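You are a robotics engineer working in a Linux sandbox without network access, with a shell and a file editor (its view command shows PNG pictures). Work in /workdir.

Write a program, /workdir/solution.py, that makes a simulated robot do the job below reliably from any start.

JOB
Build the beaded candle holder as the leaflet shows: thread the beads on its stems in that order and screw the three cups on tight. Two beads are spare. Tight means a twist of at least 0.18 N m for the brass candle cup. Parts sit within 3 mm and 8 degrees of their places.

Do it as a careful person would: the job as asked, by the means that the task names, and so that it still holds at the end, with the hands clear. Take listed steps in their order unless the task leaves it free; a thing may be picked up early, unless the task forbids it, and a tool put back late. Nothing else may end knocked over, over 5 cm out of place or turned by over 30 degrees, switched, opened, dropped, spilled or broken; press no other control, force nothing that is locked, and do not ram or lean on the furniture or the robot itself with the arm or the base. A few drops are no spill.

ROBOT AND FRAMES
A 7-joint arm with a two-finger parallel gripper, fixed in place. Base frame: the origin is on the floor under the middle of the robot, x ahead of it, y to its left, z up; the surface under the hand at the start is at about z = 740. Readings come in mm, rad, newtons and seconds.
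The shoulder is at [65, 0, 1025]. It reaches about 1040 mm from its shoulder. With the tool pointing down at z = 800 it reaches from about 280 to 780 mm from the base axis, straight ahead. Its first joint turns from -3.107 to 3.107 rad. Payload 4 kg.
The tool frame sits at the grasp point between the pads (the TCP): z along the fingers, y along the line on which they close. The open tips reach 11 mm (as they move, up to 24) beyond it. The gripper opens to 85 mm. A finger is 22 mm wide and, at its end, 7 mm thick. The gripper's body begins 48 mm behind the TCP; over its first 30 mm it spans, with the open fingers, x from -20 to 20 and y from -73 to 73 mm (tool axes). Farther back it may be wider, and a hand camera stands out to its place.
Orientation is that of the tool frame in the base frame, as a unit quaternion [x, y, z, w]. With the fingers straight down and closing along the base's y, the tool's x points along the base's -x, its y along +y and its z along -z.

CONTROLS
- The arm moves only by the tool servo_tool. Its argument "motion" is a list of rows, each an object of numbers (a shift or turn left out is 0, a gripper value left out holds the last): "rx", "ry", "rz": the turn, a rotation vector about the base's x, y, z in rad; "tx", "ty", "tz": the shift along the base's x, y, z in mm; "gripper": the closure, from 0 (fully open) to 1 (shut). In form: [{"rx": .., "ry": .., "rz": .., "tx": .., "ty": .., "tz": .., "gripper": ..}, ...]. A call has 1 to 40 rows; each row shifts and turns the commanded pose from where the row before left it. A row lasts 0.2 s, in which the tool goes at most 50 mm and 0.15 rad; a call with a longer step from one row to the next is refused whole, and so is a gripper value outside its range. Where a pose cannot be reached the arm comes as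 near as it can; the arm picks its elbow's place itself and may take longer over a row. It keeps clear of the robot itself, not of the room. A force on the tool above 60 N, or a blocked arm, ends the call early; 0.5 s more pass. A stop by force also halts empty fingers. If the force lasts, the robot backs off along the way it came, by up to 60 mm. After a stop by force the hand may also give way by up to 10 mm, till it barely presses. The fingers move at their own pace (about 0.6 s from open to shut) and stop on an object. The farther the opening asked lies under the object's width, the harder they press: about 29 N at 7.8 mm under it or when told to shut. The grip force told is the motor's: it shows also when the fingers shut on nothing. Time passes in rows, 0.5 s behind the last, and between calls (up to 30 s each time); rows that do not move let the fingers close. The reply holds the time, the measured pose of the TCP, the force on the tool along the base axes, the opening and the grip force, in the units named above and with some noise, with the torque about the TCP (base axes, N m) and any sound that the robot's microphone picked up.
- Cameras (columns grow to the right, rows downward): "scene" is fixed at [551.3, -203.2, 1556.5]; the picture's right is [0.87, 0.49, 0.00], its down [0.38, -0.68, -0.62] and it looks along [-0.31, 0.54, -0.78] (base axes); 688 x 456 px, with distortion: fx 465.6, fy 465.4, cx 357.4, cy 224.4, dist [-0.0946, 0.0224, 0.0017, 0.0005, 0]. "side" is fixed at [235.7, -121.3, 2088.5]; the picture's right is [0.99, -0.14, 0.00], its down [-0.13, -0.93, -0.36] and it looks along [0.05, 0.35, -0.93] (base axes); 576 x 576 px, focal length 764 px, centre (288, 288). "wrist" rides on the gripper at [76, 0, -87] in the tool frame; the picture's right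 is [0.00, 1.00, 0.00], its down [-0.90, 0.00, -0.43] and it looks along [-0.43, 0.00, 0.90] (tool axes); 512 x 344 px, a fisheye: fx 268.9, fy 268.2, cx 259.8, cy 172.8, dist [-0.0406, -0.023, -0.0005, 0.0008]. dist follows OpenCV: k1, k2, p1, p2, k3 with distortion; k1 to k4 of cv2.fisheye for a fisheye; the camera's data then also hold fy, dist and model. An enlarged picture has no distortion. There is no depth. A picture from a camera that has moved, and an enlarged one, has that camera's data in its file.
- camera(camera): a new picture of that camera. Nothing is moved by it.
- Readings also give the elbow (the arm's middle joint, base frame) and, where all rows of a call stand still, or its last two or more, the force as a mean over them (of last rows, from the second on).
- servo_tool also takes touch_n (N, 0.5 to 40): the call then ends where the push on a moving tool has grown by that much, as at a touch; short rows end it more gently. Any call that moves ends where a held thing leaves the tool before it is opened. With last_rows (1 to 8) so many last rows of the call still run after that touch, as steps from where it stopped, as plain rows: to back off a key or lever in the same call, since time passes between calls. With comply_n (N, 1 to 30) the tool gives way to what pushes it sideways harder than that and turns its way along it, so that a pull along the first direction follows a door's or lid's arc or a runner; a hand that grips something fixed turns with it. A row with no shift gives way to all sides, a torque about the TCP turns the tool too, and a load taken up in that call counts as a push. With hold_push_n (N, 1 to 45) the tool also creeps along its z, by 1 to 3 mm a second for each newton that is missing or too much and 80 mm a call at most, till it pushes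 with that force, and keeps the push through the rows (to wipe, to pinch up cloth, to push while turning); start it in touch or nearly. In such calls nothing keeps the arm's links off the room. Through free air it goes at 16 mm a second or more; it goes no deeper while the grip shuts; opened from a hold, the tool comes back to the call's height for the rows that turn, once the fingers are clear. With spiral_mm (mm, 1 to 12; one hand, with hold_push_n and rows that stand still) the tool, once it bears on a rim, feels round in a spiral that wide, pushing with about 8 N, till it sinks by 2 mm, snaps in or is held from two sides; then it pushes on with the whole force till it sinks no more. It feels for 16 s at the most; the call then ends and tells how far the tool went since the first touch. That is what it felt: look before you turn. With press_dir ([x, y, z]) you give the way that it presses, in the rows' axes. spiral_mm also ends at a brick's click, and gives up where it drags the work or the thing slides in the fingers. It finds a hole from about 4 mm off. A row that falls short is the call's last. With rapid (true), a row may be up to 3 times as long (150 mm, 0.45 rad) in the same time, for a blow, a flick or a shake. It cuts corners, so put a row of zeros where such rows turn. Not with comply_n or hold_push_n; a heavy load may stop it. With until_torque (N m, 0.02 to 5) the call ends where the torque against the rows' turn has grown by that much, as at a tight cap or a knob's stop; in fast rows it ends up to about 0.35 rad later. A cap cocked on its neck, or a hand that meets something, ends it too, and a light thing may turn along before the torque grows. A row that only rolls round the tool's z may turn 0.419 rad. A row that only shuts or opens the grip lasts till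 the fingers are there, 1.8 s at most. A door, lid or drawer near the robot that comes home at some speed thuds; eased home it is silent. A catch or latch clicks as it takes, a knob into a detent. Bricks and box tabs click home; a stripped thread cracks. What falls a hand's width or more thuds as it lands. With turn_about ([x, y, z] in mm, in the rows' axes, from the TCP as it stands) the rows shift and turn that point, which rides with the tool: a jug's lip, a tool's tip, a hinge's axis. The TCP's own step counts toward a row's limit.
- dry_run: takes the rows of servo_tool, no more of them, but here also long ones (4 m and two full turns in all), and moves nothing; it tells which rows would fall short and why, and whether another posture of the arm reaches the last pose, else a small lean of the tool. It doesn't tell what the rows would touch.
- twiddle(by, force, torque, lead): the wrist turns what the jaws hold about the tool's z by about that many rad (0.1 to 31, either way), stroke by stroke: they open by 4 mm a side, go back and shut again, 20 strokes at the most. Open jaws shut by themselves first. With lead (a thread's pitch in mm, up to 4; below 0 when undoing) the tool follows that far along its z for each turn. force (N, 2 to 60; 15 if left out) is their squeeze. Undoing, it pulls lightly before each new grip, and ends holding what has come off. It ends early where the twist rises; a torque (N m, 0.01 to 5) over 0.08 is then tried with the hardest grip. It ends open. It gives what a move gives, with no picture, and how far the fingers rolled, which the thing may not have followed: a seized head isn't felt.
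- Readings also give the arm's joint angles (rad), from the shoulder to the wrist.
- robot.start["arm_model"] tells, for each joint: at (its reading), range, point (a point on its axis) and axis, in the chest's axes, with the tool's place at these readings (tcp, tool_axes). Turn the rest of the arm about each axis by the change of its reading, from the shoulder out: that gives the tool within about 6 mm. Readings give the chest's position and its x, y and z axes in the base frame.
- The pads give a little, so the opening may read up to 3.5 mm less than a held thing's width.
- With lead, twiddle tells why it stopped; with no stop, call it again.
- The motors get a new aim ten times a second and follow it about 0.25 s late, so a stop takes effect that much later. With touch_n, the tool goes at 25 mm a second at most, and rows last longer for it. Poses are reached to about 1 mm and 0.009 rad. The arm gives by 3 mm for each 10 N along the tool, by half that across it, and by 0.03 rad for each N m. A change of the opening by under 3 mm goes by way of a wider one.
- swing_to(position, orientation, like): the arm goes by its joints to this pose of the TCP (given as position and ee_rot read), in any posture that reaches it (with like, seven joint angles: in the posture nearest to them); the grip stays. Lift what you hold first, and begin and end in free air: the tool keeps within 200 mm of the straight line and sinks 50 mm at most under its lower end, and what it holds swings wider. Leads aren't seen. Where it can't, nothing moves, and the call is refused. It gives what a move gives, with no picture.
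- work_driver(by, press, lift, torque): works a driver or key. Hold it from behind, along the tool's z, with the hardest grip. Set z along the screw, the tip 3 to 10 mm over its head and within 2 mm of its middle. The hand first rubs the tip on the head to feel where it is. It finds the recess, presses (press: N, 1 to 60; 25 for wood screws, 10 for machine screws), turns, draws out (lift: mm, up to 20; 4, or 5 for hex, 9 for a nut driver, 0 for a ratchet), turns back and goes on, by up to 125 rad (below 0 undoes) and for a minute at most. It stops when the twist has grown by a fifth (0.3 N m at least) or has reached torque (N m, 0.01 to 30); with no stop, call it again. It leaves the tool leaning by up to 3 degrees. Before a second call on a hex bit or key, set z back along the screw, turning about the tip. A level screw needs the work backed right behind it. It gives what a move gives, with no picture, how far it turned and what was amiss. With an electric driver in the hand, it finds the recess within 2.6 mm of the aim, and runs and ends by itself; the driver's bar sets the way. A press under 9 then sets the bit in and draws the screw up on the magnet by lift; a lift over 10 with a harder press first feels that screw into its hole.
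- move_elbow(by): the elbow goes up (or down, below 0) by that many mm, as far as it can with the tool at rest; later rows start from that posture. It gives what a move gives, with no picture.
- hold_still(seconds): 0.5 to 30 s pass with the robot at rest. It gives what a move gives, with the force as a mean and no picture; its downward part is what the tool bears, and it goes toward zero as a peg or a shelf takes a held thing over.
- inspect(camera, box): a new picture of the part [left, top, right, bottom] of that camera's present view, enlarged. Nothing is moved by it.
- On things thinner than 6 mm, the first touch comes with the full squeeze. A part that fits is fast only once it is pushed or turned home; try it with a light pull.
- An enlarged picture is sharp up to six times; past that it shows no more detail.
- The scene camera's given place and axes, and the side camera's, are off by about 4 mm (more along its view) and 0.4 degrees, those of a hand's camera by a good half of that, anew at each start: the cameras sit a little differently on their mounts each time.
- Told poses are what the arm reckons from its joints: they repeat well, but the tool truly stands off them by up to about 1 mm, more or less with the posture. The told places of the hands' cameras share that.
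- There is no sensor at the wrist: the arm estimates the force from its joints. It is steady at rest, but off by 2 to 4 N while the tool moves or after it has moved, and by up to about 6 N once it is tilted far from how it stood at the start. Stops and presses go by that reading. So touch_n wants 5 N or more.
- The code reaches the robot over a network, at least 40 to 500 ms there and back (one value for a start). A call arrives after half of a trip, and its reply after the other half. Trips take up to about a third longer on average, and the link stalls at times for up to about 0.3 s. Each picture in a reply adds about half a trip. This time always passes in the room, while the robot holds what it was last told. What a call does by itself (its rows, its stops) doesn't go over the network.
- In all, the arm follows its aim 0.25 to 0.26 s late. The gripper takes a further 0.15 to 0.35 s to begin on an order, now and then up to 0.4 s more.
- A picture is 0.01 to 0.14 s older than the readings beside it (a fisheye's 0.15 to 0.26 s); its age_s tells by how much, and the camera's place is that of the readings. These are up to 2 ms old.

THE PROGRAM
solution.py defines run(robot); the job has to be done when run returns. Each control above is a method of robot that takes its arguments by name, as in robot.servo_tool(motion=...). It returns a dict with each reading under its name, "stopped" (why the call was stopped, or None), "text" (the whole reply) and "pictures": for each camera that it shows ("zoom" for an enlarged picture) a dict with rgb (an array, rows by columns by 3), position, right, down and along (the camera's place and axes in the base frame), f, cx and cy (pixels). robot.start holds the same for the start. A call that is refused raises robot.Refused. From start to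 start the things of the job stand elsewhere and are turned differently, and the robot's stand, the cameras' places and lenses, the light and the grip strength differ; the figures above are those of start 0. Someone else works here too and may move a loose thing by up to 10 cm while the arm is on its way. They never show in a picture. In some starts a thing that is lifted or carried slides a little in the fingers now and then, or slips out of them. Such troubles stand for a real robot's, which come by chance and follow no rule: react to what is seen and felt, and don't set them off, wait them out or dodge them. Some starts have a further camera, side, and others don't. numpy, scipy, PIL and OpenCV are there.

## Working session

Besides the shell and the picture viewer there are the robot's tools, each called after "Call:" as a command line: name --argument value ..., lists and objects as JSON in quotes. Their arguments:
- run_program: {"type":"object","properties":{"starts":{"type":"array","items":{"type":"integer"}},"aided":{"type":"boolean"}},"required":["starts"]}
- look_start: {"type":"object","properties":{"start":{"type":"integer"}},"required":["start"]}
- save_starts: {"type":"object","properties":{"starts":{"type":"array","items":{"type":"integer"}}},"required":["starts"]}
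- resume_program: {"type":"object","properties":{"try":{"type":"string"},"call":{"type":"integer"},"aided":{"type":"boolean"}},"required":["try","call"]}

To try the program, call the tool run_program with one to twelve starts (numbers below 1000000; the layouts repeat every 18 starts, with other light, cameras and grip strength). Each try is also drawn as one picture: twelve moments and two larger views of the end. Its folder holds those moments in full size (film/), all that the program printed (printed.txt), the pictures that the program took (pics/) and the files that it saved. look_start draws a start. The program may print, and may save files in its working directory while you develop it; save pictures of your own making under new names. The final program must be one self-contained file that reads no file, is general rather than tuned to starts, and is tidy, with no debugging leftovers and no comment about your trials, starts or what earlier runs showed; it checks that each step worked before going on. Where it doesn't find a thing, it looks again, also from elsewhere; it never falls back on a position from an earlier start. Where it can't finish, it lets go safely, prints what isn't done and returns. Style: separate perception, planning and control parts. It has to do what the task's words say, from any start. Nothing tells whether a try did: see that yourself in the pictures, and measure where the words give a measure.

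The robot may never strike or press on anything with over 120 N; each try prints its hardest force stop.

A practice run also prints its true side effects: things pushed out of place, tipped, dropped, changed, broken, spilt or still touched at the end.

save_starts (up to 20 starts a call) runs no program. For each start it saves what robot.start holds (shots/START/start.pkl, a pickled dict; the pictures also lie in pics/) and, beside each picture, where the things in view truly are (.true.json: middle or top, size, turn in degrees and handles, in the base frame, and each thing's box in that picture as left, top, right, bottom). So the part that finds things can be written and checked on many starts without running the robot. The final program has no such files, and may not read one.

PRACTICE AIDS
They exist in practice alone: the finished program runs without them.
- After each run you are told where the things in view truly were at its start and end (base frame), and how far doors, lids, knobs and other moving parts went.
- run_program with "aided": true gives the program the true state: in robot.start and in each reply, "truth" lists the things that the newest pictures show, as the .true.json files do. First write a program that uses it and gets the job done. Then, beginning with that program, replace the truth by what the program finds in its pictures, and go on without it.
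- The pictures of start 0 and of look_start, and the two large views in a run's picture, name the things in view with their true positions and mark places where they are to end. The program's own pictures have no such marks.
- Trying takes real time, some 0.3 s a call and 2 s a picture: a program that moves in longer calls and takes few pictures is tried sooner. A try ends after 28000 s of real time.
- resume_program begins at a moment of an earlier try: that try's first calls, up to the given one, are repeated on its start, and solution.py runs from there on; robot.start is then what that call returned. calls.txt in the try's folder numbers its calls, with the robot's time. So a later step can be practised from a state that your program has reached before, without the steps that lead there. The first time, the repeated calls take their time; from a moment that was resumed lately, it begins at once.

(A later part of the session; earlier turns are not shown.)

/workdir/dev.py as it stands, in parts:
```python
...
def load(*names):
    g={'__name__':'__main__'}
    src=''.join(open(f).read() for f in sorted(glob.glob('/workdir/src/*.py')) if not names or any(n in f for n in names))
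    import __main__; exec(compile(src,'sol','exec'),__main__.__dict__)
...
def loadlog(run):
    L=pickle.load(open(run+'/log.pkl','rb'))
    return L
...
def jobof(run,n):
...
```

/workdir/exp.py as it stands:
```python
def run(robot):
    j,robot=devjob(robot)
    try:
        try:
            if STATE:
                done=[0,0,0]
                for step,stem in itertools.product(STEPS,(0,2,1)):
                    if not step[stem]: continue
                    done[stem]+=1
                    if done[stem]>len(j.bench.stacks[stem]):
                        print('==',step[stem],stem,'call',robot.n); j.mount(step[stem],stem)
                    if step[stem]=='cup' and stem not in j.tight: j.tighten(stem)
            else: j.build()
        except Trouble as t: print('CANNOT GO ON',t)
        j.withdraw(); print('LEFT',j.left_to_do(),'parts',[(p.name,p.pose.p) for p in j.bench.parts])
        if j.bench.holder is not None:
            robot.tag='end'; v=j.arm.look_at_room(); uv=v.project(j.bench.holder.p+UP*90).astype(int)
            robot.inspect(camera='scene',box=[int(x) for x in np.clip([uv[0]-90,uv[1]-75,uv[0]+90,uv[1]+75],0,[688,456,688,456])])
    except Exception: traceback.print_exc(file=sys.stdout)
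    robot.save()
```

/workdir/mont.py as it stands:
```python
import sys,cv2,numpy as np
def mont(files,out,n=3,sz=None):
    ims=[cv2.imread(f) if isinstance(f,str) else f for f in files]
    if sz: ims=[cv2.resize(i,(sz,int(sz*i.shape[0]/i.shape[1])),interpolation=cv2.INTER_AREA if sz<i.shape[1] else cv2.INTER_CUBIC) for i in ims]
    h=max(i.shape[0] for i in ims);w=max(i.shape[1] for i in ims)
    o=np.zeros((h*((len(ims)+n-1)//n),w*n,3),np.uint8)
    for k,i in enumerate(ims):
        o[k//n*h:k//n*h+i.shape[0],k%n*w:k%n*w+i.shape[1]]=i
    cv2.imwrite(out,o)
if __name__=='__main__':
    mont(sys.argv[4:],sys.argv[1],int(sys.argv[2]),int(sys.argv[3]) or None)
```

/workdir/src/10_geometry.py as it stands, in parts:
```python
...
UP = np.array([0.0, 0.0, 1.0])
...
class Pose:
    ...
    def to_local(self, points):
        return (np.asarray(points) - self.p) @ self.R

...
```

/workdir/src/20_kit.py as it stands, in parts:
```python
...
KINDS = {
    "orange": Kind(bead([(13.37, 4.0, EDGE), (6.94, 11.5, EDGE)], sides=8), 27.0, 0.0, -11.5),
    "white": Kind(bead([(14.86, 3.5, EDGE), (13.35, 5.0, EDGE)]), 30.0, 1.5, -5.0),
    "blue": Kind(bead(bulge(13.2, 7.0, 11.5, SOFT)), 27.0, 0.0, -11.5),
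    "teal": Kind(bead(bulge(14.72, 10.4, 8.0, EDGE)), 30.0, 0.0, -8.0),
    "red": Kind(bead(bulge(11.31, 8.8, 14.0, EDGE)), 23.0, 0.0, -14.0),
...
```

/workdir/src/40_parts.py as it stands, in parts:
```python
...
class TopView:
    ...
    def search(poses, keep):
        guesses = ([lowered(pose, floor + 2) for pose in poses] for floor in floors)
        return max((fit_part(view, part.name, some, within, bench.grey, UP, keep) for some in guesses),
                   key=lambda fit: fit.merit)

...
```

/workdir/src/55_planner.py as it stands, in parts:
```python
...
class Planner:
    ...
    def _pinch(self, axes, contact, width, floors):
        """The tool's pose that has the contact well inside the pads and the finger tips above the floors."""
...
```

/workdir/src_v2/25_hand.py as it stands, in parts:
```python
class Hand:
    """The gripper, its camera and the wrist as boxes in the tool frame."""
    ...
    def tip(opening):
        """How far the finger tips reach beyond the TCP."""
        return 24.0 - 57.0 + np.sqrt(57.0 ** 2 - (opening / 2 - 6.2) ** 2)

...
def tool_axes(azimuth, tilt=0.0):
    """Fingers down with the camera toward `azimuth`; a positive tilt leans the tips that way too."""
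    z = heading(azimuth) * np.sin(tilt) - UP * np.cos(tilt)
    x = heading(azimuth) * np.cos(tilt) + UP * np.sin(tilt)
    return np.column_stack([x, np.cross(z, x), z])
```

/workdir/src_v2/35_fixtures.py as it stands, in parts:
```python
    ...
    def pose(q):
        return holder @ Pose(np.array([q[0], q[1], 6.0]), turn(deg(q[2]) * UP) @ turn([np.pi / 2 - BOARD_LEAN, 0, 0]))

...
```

View /workdir/v/a.png

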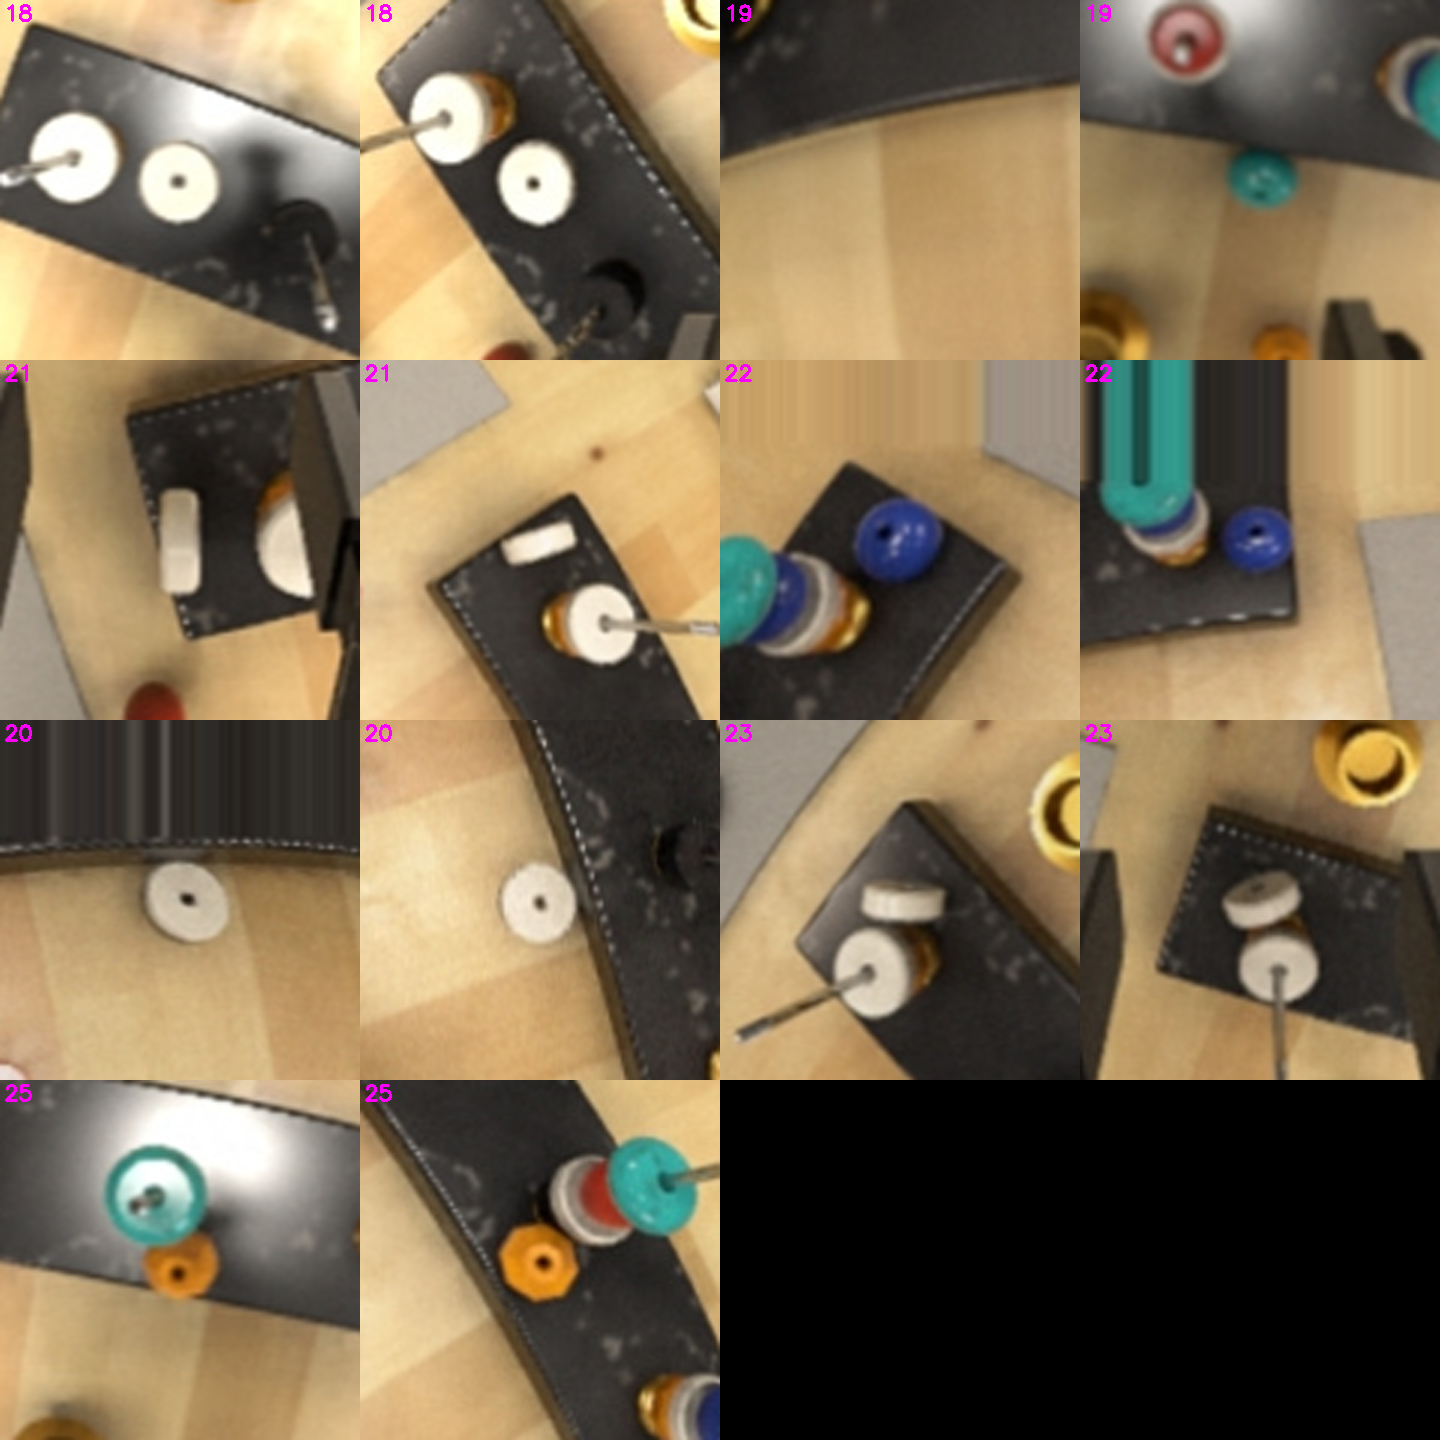

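```bash
cd /workdir && cat > t52.py <<'E'
import glob,re,collections
D=collections.defaultdict(lambda:[0,0])
for f in glob.glob('runs/0[2-4]*/log.txt'):
    if int(f[5:8])<20: continue
    name=None; tilt=None
    for l in open(f):
        if l.startswith('   loose'): name=l.split()[1]; lean=int(re.search(r'tilt (\d+)',l)[1])
        elif l.startswith('   grasp cost'): tilt=int(re.search(r'tilt (\d+)',l)[1])
        elif l.startswith('   grip') and tilt is not None and name:
            if min(lean,180-lean)<5:
                k=(name if name in('white','teal') else 'other',min(tilt//7*7,49)); D[k][float(l.split()[1])<15]+=1
            tilt=None
for k in sorted(D): print(k,D[k])
E
python3 t52.py; cat > t53.py <<'E'
from dev import *; load()
from mont import mont
j,l=jobof('runs/048_start20',400); P=j.planner
for t in P.TILTS:
    for name in('white','teal'):
        k=KINDS[name]; c=np.array([500,200,740-k.floor+k.hold]); tool,f=P._pinch(tool_axes(0,t),c,30,[(UP*740,UP)])
        print(name,round(np.degrees(t)),tool and (tool.to_local(c)-[0,0,Hand.tip(30)]),round(f,2),end=' | ')
    print()
j,l=jobof('runs/048_start19',480); p=[q for q in j.bench.parts if q.name=='teal'][0]; print(j.bench.holder.to_local(p.pose.p))
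for l in loadlog('runs/048_start19')[-40:]:
    print([j.bench.holder.to_local(q[1][0]).round() for q in l['state']['parts'] if q[0]=='teal'],end='')
E
python3 t53.py
```

```text
('other', 0) [543, 1]
('other', 7) [21, 0]
('other', 14) [18, 0]
('other', 21) [12, 0]
('other', 28) [6, 0]
('other', 35) [1, 0]
('other', 42) [3, 0]
('teal', 0) [113, 1]
('teal', 7) [3, 0]
('teal', 14) [6, 0]
('teal', 21) [1, 0]
('teal', 49) [1, 0]
('white', 0) [111, 2]
('white', 7) [13, 0]
('white', 14) [9, 0]
('white', 21) [4, 0]
('white', 35) [0, 6]
white 0 [ 0.   0.  -4.5] 2.72 | teal 0 [ 0.  0. -6.] 3.2 | 
white 3 [-0.  0. -4.] 2.53 | teal 3 [ 0.   0.  -5.5] 3.06 | 
white 6 [-1.   0.  -3.5] 2.16 | teal 6 [-0.   0.  -4.5] 2.72 | 
white 10 [ 0.   0.  -2.5] 1.83 | teal 10 [-0.  0. -4.] 2.53 | 
white -6 [ 1.   0.  -3.5] 2.16 | teal -6 [ 0.   0.  -4.5] 2.72 | 
white -12 [ 1.   0.  -2.5] 1.71 | teal -12 [ 1.  0. -4.] 2.36 | 
white 15 [-1.  0. -2.] 1.44 | teal 15 [-1.   0.  -3.5] 2.16 | 
white 21 [-5.   0.  -2.5] 1.1 | teal 21 [-2.  0. -3.] 1.8 | 
white -20 [ 5.   0.  -2.5] 1.1 | teal -20 [ 3.   0.  -3.5] 1.82 | 
white 28 [-6.   0.  -2.5] 0.91 | teal 28 [-4.  0. -3.] 1.46 | 
white 36 [-6.  0. -2.] 0.74 | teal 36 [-5.  0. -3.] 1.27 | 
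white 43 [-7.   0.  -2.5] 0.69 | teal 43 [-6.   0.  -3.5] 1.17 | 
white 50 [-7.  0. -2.] 0.55 | teal 50 [-6.   0.  -3.5] 1.17 | 
[ 36.25 -50.75   9.5 ]
[array([ 39., -51.,  10.])][array([ 39., -51.,  10.])][array([ 39., -51.,  10.])][array([ 39., -51.,  10.])][array([ 39., -51.,  10.])][array([ 39., -51.,  10.])][array([ 39., -51.,  10.])][array([ 39., -51.,  10.])][array([ 39., -51.,  10.])][array([ 39., -51.,  10.])][array([ 39., -51.,  10.])][array([ 39., -51.,  10.])][array([ 39., -51.,  10.])][array([ 39., -51.,  10.])][array([ 39., -51.,  10.])][array([ 39., -51.,  10.])][array([ 39., -51.,  10.])][array([ 39., -51.,  10.])][][][][][array([ 36., -51.,  10.])][array([ 36., -51.,  10.])][array([ 36., -51.,  10.])][array([ 36., -51.,  10.])][array([ 36., -51.,  10.])][array([ 36., -51.,  10.])][array([ 36., -51.,  10.])][array([ 36., -51.,  10.])][array([ 36., -51.,  10.])][array([ 36., -51.,  10.])][array([ 36., -51.,  10.])][array([ 36., -51.,  10.])][array([ 36., -51.,  10.])][array([ 36., -51.,  10.])][array([ 36., -51.,  10.])][array([ 36., -51.,  10.])][array([ 36., -51.,  10.])][array([ 36., -51.,  10.])]
```

```bash
cd /workdir && wc -l src/* && cat build.sh && cat src/10_geometry* src/20_kit* src/25_hand*
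```

```text
    80 src/10_geometry.py
   248 src/20_kit.py
    61 src/25_hand.py
   248 src/30_view.py
   130 src/35_fixtures.py
   280 src/40_parts.py
    56 src/50_arm_model.py
   330 src/55_planner.py
   185 src/70_control.py
   514 src/80_job.py
  2132 total
#!/bin/sh
# ./build.sh exp.py  -> dev build ;  ./build.sh -> final
cd /workdir; if [ -n "$1" ]; then cat src/*.py devrec.py "$@" > solution.py; else cat src/*.py | grep -v "^ *print('" > solution.py; fi
python3 -c "import solution" && wc -l solution.py
"""Build the beaded candle holder: thread sixteen beads on three stems and screw on three cups.

Lengths are in mm, angles in rad, forces in N; places are in the robot's base frame.
The file has five parts: the kit, perception, planning, control and the job itself.
"""
import contextlib
import itertools
from dataclasses import dataclass, field, replace

import cv2
import numpy as np
from scipy import ndimage
from scipy.optimize import least_squares, minimize
from scipy.spatial.transform import Rotation

UP = np.array([0.0, 0.0, 1.0])
deg = np.radians


def unit(v):
    v = np.asarray(v, float)
    return v / (np.linalg.norm(v, axis=-1, keepdims=True) + 1e-12)


def wrap(angle):
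    return (angle + np.pi) % (2 * np.pi) - np.pi


def heading(azimuth):
    return np.array([np.cos(azimuth), np.sin(azimuth), 0.0])


def azimuth_of(v):
    return float(np.arctan2(v[1], v[0]))


def turn(rotvec):
    return Rotation.from_rotvec(rotvec).as_matrix()


def angle_between(a, b):
    return float(np.arccos(np.clip(unit(a) @ unit(b), -1, 1)))


def swing(a, b):
    """The smallest rotation that takes direction a to direction b."""
    normal = np.cross(a, b)
    if np.linalg.norm(normal) < 1e-9:
        normal = np.cross(a, [0.6, 0.8, 0.0])
    return turn(unit(normal) * angle_between(a, b))


def flat_distance(a, b):
    return float(np.hypot(a[0] - b[0], a[1] - b[1]))


@dataclass
class Pose:
    """A place p and axes R (as columns)."""
    p: np.ndarray
    R: np.ndarray = field(default_factory=lambda: np.eye(3))

    @property
    def axis(self):
        return self.R[:, 2]

    def to_world(self, points):
        return np.asarray(points) @ self.R.T + self.p

    def to_local(self, points):
        return (np.asarray(points) - self.p) @ self.R

    def __matmul__(self, other):
        return Pose(self.to_world(other.p), self.R @ other.R)

    def inverse(self):
        return Pose(-self.R.T @ self.p, self.R.T)

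    def shifted(self, by):
        return Pose(self.p + by, self.R)


# ======================================================================================
# The kit
# ======================================================================================

BORE = 2.5


class Shape:
    """A turned solid about its own z axis.

    The profile lists (radius, height, mark) from the bottom round the outside to the top.
    The mark tells how that ring shows in a picture: not by itself (SMOOTH), as an edge
    (CREASE) or as the edge of a dark hole (HOLE).
    """
    SMOOTH, CREASE, HOLE = 0, 1, 2

    def __init__(self, profile, sides=40, hollow=False):
        self.profile = np.array(profile, float)
        self.sides, self.hollow, self.faceted = sides, hollow, sides < 12
        r, z, mark = self.profile.T
        self.radius, self.low, self.high = r.max(), z.min(), z.max()
        self.height = self.high - self.low
        angles = (np.arange(sides) + 0.5) * 2 * np.pi / sides
        grid = np.stack([np.outer(r, np.cos(angles)), np.outer(r, np.sin(angles)), np.outer(z, np.ones(sides))], -1)
        self.corners = grid.reshape(-1, 3)
        onward = np.roll(grid, -1, 1)
        normals = unit(np.cross(onward[:-1] - grid[:-1] + onward[1:] - grid[1:], grid[1:] - grid[:-1]))
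        rings = [(grid[i], onward[i], normals[i - 1], normals[i], mark[i]) for i in range(1, len(r) - 1)]
        ribs = [(grid[i], grid[i + 1], np.roll(normals[i], 1, 0), normals[i],
                 self.CREASE if self.faceted and r[i] != r[i + 1] and z[i] != z[i + 1] and min(r[i:i + 2]) > 4
                 else self.SMOOTH) for i in range(len(r) - 1)]
        rows = []
        for start, end, left, right, kind in rings + ribs:
            pieces = max(1, round(np.linalg.norm(end[0] - start[0]) / 1.5))
            for share in (np.arange(pieces) + 0.5) / pieces:
                rows.append(np.column_stack([start + share * (end - start), unit(end - start), left, right,
                                             np.full(sides, kind),
                                             np.linalg.norm(end - start, axis=1) / pieces]))
        rows = np.vstack(rows)
        self.points, self.tangents, self.left, self.right = np.split(rows[:, :12], 4, axis=1)
        self.marks, self.lengths = rows[:, 12], rows[:, 13]
        self.section = np.zeros((int(self.height * 5) + 3, int(self.radius * 5) + 3), np.uint8)
        outline = np.vstack([[0, z[0]], self.profile[:, :2], [0, z[-1]]]) - [0, self.low]
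        cv2.fillPoly(self.section, [np.round(outline * 5 + [0, 1]).astype(np.int32)], 1)
        self.section = cv2.erode(self.section, np.ones((3, 3), np.uint8))

    def contains(self, points):
        row = np.clip(np.round((points[..., 2] - self.low) * 5 + 1), 0, self.section.shape[0] - 1)
        col = np.clip(np.round(np.hypot(points[..., 0], points[..., 1]) * 5), 0, self.section.shape[1] - 1)
        return self.section[row.astype(int), col.astype(int)] > 0

    def reach(self, pose, direction):
        """How far the solid extends from its middle in a direction."""
        return float((self.corners @ (pose.R.T @ direction)).max())


def bead(side, sides=40):
    """A bead from the upper half of its side, listed from the waist to the top face."""
    top = side[-1][1]
    upper = side + [(BORE + 1, top, Shape.CREASE), (BORE, top - 1, Shape.HOLE), (BORE, top - 3, Shape.SMOOTH)]
    lower = [(r, -z, mark) for r, z, mark in reversed(upper) if z > 0]
    return Shape(lower + upper, sides)


def bulge(waist, face, top, mark):
    """A side that runs in a circular arc from the waist to the edge of the top face."""
    arc = ((waist - face) ** 2 + top ** 2) / (2 * (waist - face))
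    angles = np.linspace(0, np.arcsin(min(1.0, top / arc)), 7)[:-1]
    return [(waist - arc * (1 - np.cos(a)), arc * np.sin(a), Shape.SMOOTH) for a in angles] + [(face, top, mark)]


@dataclass(frozen=True)
class Kind:
    """A sort of part. Along its axis, the pads take it at `hold` and the finger tips stay above `floor`."""
    shape: Shape
    width: float
    hold: float
    floor: float

    @property
    def ball(self):
        return float(np.linalg.norm(self.shape.corners, axis=1).max())


SOFT, EDGE = Shape.SMOOTH, Shape.CREASE
KINDS = {
    "orange": Kind(bead([(13.37, 4.0, EDGE), (6.94, 11.5, EDGE)], sides=8), 27.0, 0.0, -11.5),
    "white": Kind(bead([(14.86, 3.5, EDGE), (13.35, 5.0, EDGE)]), 30.0, 1.5, -5.0),
    "blue": Kind(bead(bulge(13.2, 7.0, 11.5, SOFT)), 27.0, 0.0, -11.5),
    "teal": Kind(bead(bulge(14.72, 10.4, 8.0, EDGE)), 30.0, 0.0, -8.0),
    "red": Kind(bead(bulge(11.31, 8.8, 14.0, EDGE)), 23.0, 0.0, -14.0),
    "black": Kind(bead([(12.88, 8.5, EDGE), (11.4, 10.0, EDGE)]), 26.0, 0.0, -10.0),
    "green": Kind(bead(bulge(13.2, 7.0, 11.5, SOFT)), 27.0, 0.0, -11.5),
    "pink": Kind(bead(bulge(14.72, 10.4, 8.0, EDGE)), 30.0, 0.0, -8.0),
    "cup": Kind(Shape([(2.5, -17, SOFT), (2.5, -19, SOFT), (11.65, -19, SOFT), (11.65, -17, SOFT), (7.4, -9, SOFT),
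                       (7.4, -8, SOFT), (22.85, -4.2, EDGE), (22.85, -3.0, EDGE), (13.3, -5.6, EDGE), (13.3, 17, SOFT),
                       (14.45, 19, EDGE), (11.8, 19, EDGE), (11.0, -5, SOFT), (0.01, -5, SOFT)], hollow=True),
                28.0, 17.0, -2.0),
}
CUP_NUT = Kind(KINDS["cup"].shape, 23.3, -18.0, -7.0)
STEM_TIP = Shape([(2, -20, SOFT), (2, -12.1, EDGE), (2, -1.05, EDGE), (1, 0, EDGE), (0.01, 0, SOFT)], sides=24)

# The leaflet's steps: what goes on the left, middle and right stem. The green and the pink bead are spare.
STEPS = [("orange", "black", "orange"),
         ("white", "white", "white"),
         ("blue", "red", "blue"),
         ("teal", "teal", "teal"),
         ("red", "orange", "red"),
         (None, "blue", None),
         ("cup", "cup", "cup")]

# Colours as logarithms of red over green and of green over blue. Hues are angles about grey in that plane:
# the middle and half width in degrees, then the least saturation. The brass cups have the orange beads' hue.
GREY, WOOD = np.array([0.04, 0.08]), np.array([0.17, 0.37])
HUES = {"red": (20, 22, 0.4), "orange": (70, 16, 0.47), "green": (138, 22, 0.25), "teal": (183, 20, 0.25),
        "blue": (256, 25, 0.2), "pink": (-18, 20, 0.15)}

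TABLE, MAT = 740.0, 5.0
WORK_AREA = (610.0, 290.0)
FOOT = (256.0, 77.0, 26.0)
STEM_PITCH, STEM_HEIGHTS, COLLAR_HEIGHT = 85.0, (140.0, 160.0, 140.0), 30.0
THREAD_PITCH, THREAD_TURN, CUP_LEAD_IN, TIGHT = 0.7, 25.0, 8.0, 0.18
BOARD, BOARD_LEAN = (420.0, 297.0), deg(30)
BOARD_PANEL = (9.0, 192.0, 16.0, 70.0)


@dataclass(eq=False)
class Part:
    """A loose or held part, seen at `detail` pixels per mm; the fingers hold it where it has that `width`."""
    name: str
    pose: Pose
    detail: float = 0.0
    votes: dict = field(default_factory=dict)
    failures: int = 0
    width: float = 0.0

    @property
    def kind(self):
        return KINDS[self.name]


def end_toward(direction, name, pose):
    """A bead is the same from both ends: the same pose with its axis toward that side. A cup's pose stays."""
    if name != "cup" and pose.axis @ direction < 0:
        return Pose(pose.p, pose.R @ turn([np.pi, 0, 0]))
    return pose


def grid(xs, ys, height=0.0):
    x, y = np.meshgrid(xs, ys)
    return np.stack([x, y, np.full(x.shape, height)], -1)


def balls_at(points, radius):
    points = np.reshape(points, (-1, 3))
    return np.column_stack([points, np.full(len(points), radius)])


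class Bench:
    """What is known to stand on the table.

    The holder's frame lies on the table, with x along the row of stems and y away from the robot.
    """

    def __init__(self):
        self.level = TABLE
        self.holder = self.board = None
        self.tips = []
        self.stacks = ([], [], [])
        self.parts = []
        self.spots = {}
        self.grey = GREY

    def set_holder(self, pose):
        self.holder = Pose(np.r_[pose.p[:2], self.level], pose.R)
        self.tips = [self.holder.to_world([(i - 1) * STEM_PITCH, 0, height]) for i, height in enumerate(STEM_HEIGHTS)]

    def stack_top(self, stem, count=None):
        filled = sum(KINDS[name].shape.height for name in self.stacks[stem][:count])
        return self.tips[stem][2] - STEM_HEIGHTS[stem] + COLLAR_HEIGHT + filled

    def seat(self, stem, index=-1):
        """The place of one part of a stack; of the last one, unless another is named."""
        height = KINDS[self.stacks[stem][index]].shape.height
        return Pose(np.r_[self.tips[stem][:2], self.stack_top(stem, index) + height / 2])

    def top_part(self, stem):
        """The shape and place of the last part of a stack, as a list that is empty for a bare stem."""
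        return [(KINDS[name].shape, self.seat(stem)) for name in self.stacks[stem][-1:]]

    def on_foot(self, points, margin=0.0):
        return (np.abs(self.holder.to_local(points)[..., :2]) < np.array(FOOT[:2]) / 2 + margin).all(-1)

    def nearest_wall(self, point):
        """A point and the outward normal of the foot's side that is nearest to a point."""
        local, half = self.holder.to_local(point)[:2], np.array(FOOT[:2]) / 2
        side = int(np.argmax(np.abs(local) - half))
        normal = self.holder.R[:, side] * np.sign(local[side])
        return self.holder.p + normal * half[side], normal

    def note_spots(self, points):
        """Remember bare points of the table that lie among the parts, and so not near its edge."""
        corners = [part.pose.p[:2] for part in self.parts] + [tip[:2] for tip in self.tips]
        hull = cv2.convexHull(np.array(corners, np.float32))
        for point in points:
            if cv2.pointPolygonTest(hull, point[:2].tolist(), True) > 20:
                self.spots[tuple(point[:2] // 30)] = point

    def in_work_area(self, points):
        return (np.abs(self.holder.to_local(points)[..., :2]) < WORK_AREA).all(-1)

    def behind_board(self, eye, points):
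        """Whether each point lies behind the leaflet's board, or is hidden by it from the eye."""
        start, ends = self.board.to_local(eye), self.board.to_local(points) - [0, 0, 6]
        crossing = start + (ends - start) * (start[2] / (start[2] - ends[..., 2:] + 1e-9))
        hidden = (np.abs(crossing[..., 0]) < BOARD[0] / 2 + 8) & (crossing[..., 1] < BOARD[1] + 8)
        return (ends[..., 2] < 0) & (hidden | (np.abs(ends[..., 0]) < BOARD[0] / 2 + 8))

    def stem_balls(self, stem):
        tip = self.tips[stem]
        top = self.stack_top(stem, 0)
        balls = [balls_at([tip - UP * down for down in np.arange(1, tip[2] - top, 5)], 3.0),
                 balls_at(np.r_[tip[:2], top - 10], 13.0)]
        balls += [balls_at(self.seat(stem, i).p, KINDS[name].ball + 1) for i, name in enumerate(self.stacks[stem])]
        return np.vstack(balls)

    def board_balls(self):
        if self.board is None:
            return np.zeros((0, 4))
        face = grid(np.linspace(-1, 1, 18) * (BOARD[0] / 2 - 8), np.linspace(8, BOARD[1] - 8, 13), -9.0)
        return balls_at(self.board.to_world(face), 20.0)

    def foot_balls(self):
        """Large balls that fill the top of the foot, and small ones that line its edge."""
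        length, width, height = FOOT
        inner = grid(np.linspace(-1, 1, 25) * (length / 2 - 8), np.linspace(-1, 1, 7) * (width / 2 - 8), height - 8)
        rim = grid(np.linspace(-1, 1, 51) * (length / 2 - 2), np.linspace(-1, 1, 16) * (width / 2 - 2), height - 2)
        rim = np.vstack([rim[0], rim[-1], rim[:, 0], rim[:, -1]])
        return np.vstack([balls_at(self.holder.to_world(inner), 8.0), balls_at(self.holder.to_world(rim), 2.5)])

    def balls(self, without=None):
        """Everything that stands on the table, as balls (x, y, z, radius)."""
        if self.holder is None:
            return np.zeros((0, 4))
        loose = [balls_at(part.pose.p, part.kind.ball + 1.5) for part in self.parts if part is not without]
        return np.vstack([self.foot_balls(), self.board_balls(), *loose, *map(self.stem_balls, range(3))])


class Hand:
    """The gripper, its camera and the wrist as boxes in the tool frame."""

    def __init__(self, pose, opening):
        self.pose = pose
        half, tip = opening / 2, self.tip(opening)
        finger = [(11, half, half + 7.5, tip - 38, tip),
                  (11, half, half + 13, tip - 38, tip - 17),
                  (13.5, half + 4, half + 22, tip - 46, tip - 29),
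                  (19.5, half - 3, min(half + 36, 73), tip - 62, tip - 40),
                  (19.5, 7, min(half + 56, 73), -95, tip - 58)]
        boxes = [(-x, x, *sorted((side * y0, side * y1)), z0, z1) for x, y0, y1, z0, z1 in finger for side in (-1, 1)]
        self.fingers = len(boxes)
        boxes += [(-20, 20, -40, 40, -80, -48),
                  (-39, 39, -43, 43, -140, -78),
                  (-47, 47, -47, 47, -360, -135),
                  (-58, -30, -22, 22, -138, -80),
                  (62, 104, -16, 16, -122, -79),
                  (30, 98, -47, 47, -195, -115)]
        boxes = np.array(boxes, float).reshape(-1, 3, 2)
        self.lows, self.highs = boxes[..., 0], boxes[..., 1]

    @staticmethod
    def tip(opening):
        """How far the finger tips reach beyond the TCP."""
        return 24.0 - 57.0 + np.sqrt(57.0 ** 2 - (opening / 2 - 6.2) ** 2)

    def hides(self, eye, points, margin=0.7):
        """Whether a finger lies between the eye and each point."""
        start, ray = self.pose.to_local(eye), (points - eye) @ self.pose.R + 1e-9
        hidden = np.zeros(points.shape[:-1], bool)
        for low, high in zip(self.lows[:self.fingers + 1] - margin, self.highs[:self.fingers + 1] + margin):
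            a, b = (low - start) / ray, (high - start) / ray
            enter, leave = np.minimum(a, b).max(-1), np.maximum(a, b).min(-1)
            hidden |= (enter < leave) & (enter < 1) & (leave > 0)
        return hidden

    def distances(self, points):
        """Distance from each point to the hand."""
        local = self.pose.to_local(points)[:, None]
        return np.linalg.norm(np.maximum(np.maximum(self.lows - local, local - self.highs), 0), axis=-1).min(1)

    def wireframes(self, margin):
        """Points on and in each box that the hand camera can see."""
        shares = np.array(list(itertools.product(np.linspace(0, 1, 4), repeat=3)))
        return [self.pose.to_world(low - margin + shares * (high - low + 2 * margin))
                for low, high in zip(self.lows[:self.fingers + 2], self.highs[:self.fingers + 2])]

    def bottoms(self):
        """Height of the lowest corner of each box."""
        rise = self.pose.R[2]
        return self.pose.p[2] + np.minimum(self.lows * rise, self.highs * rise).sum(1)


def tool_axes(azimuth, tilt=0.0):
    """Fingers down with the camera toward `azimuth`; a positive tilt leans the tips that way too."""
    z = heading(azimuth) * np.sin(tilt) - UP * np.cos(tilt)
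    x = heading(azimuth) * np.cos(tilt) + UP * np.sin(tilt)
    return np.column_stack([x, np.cross(z, x), z])
```

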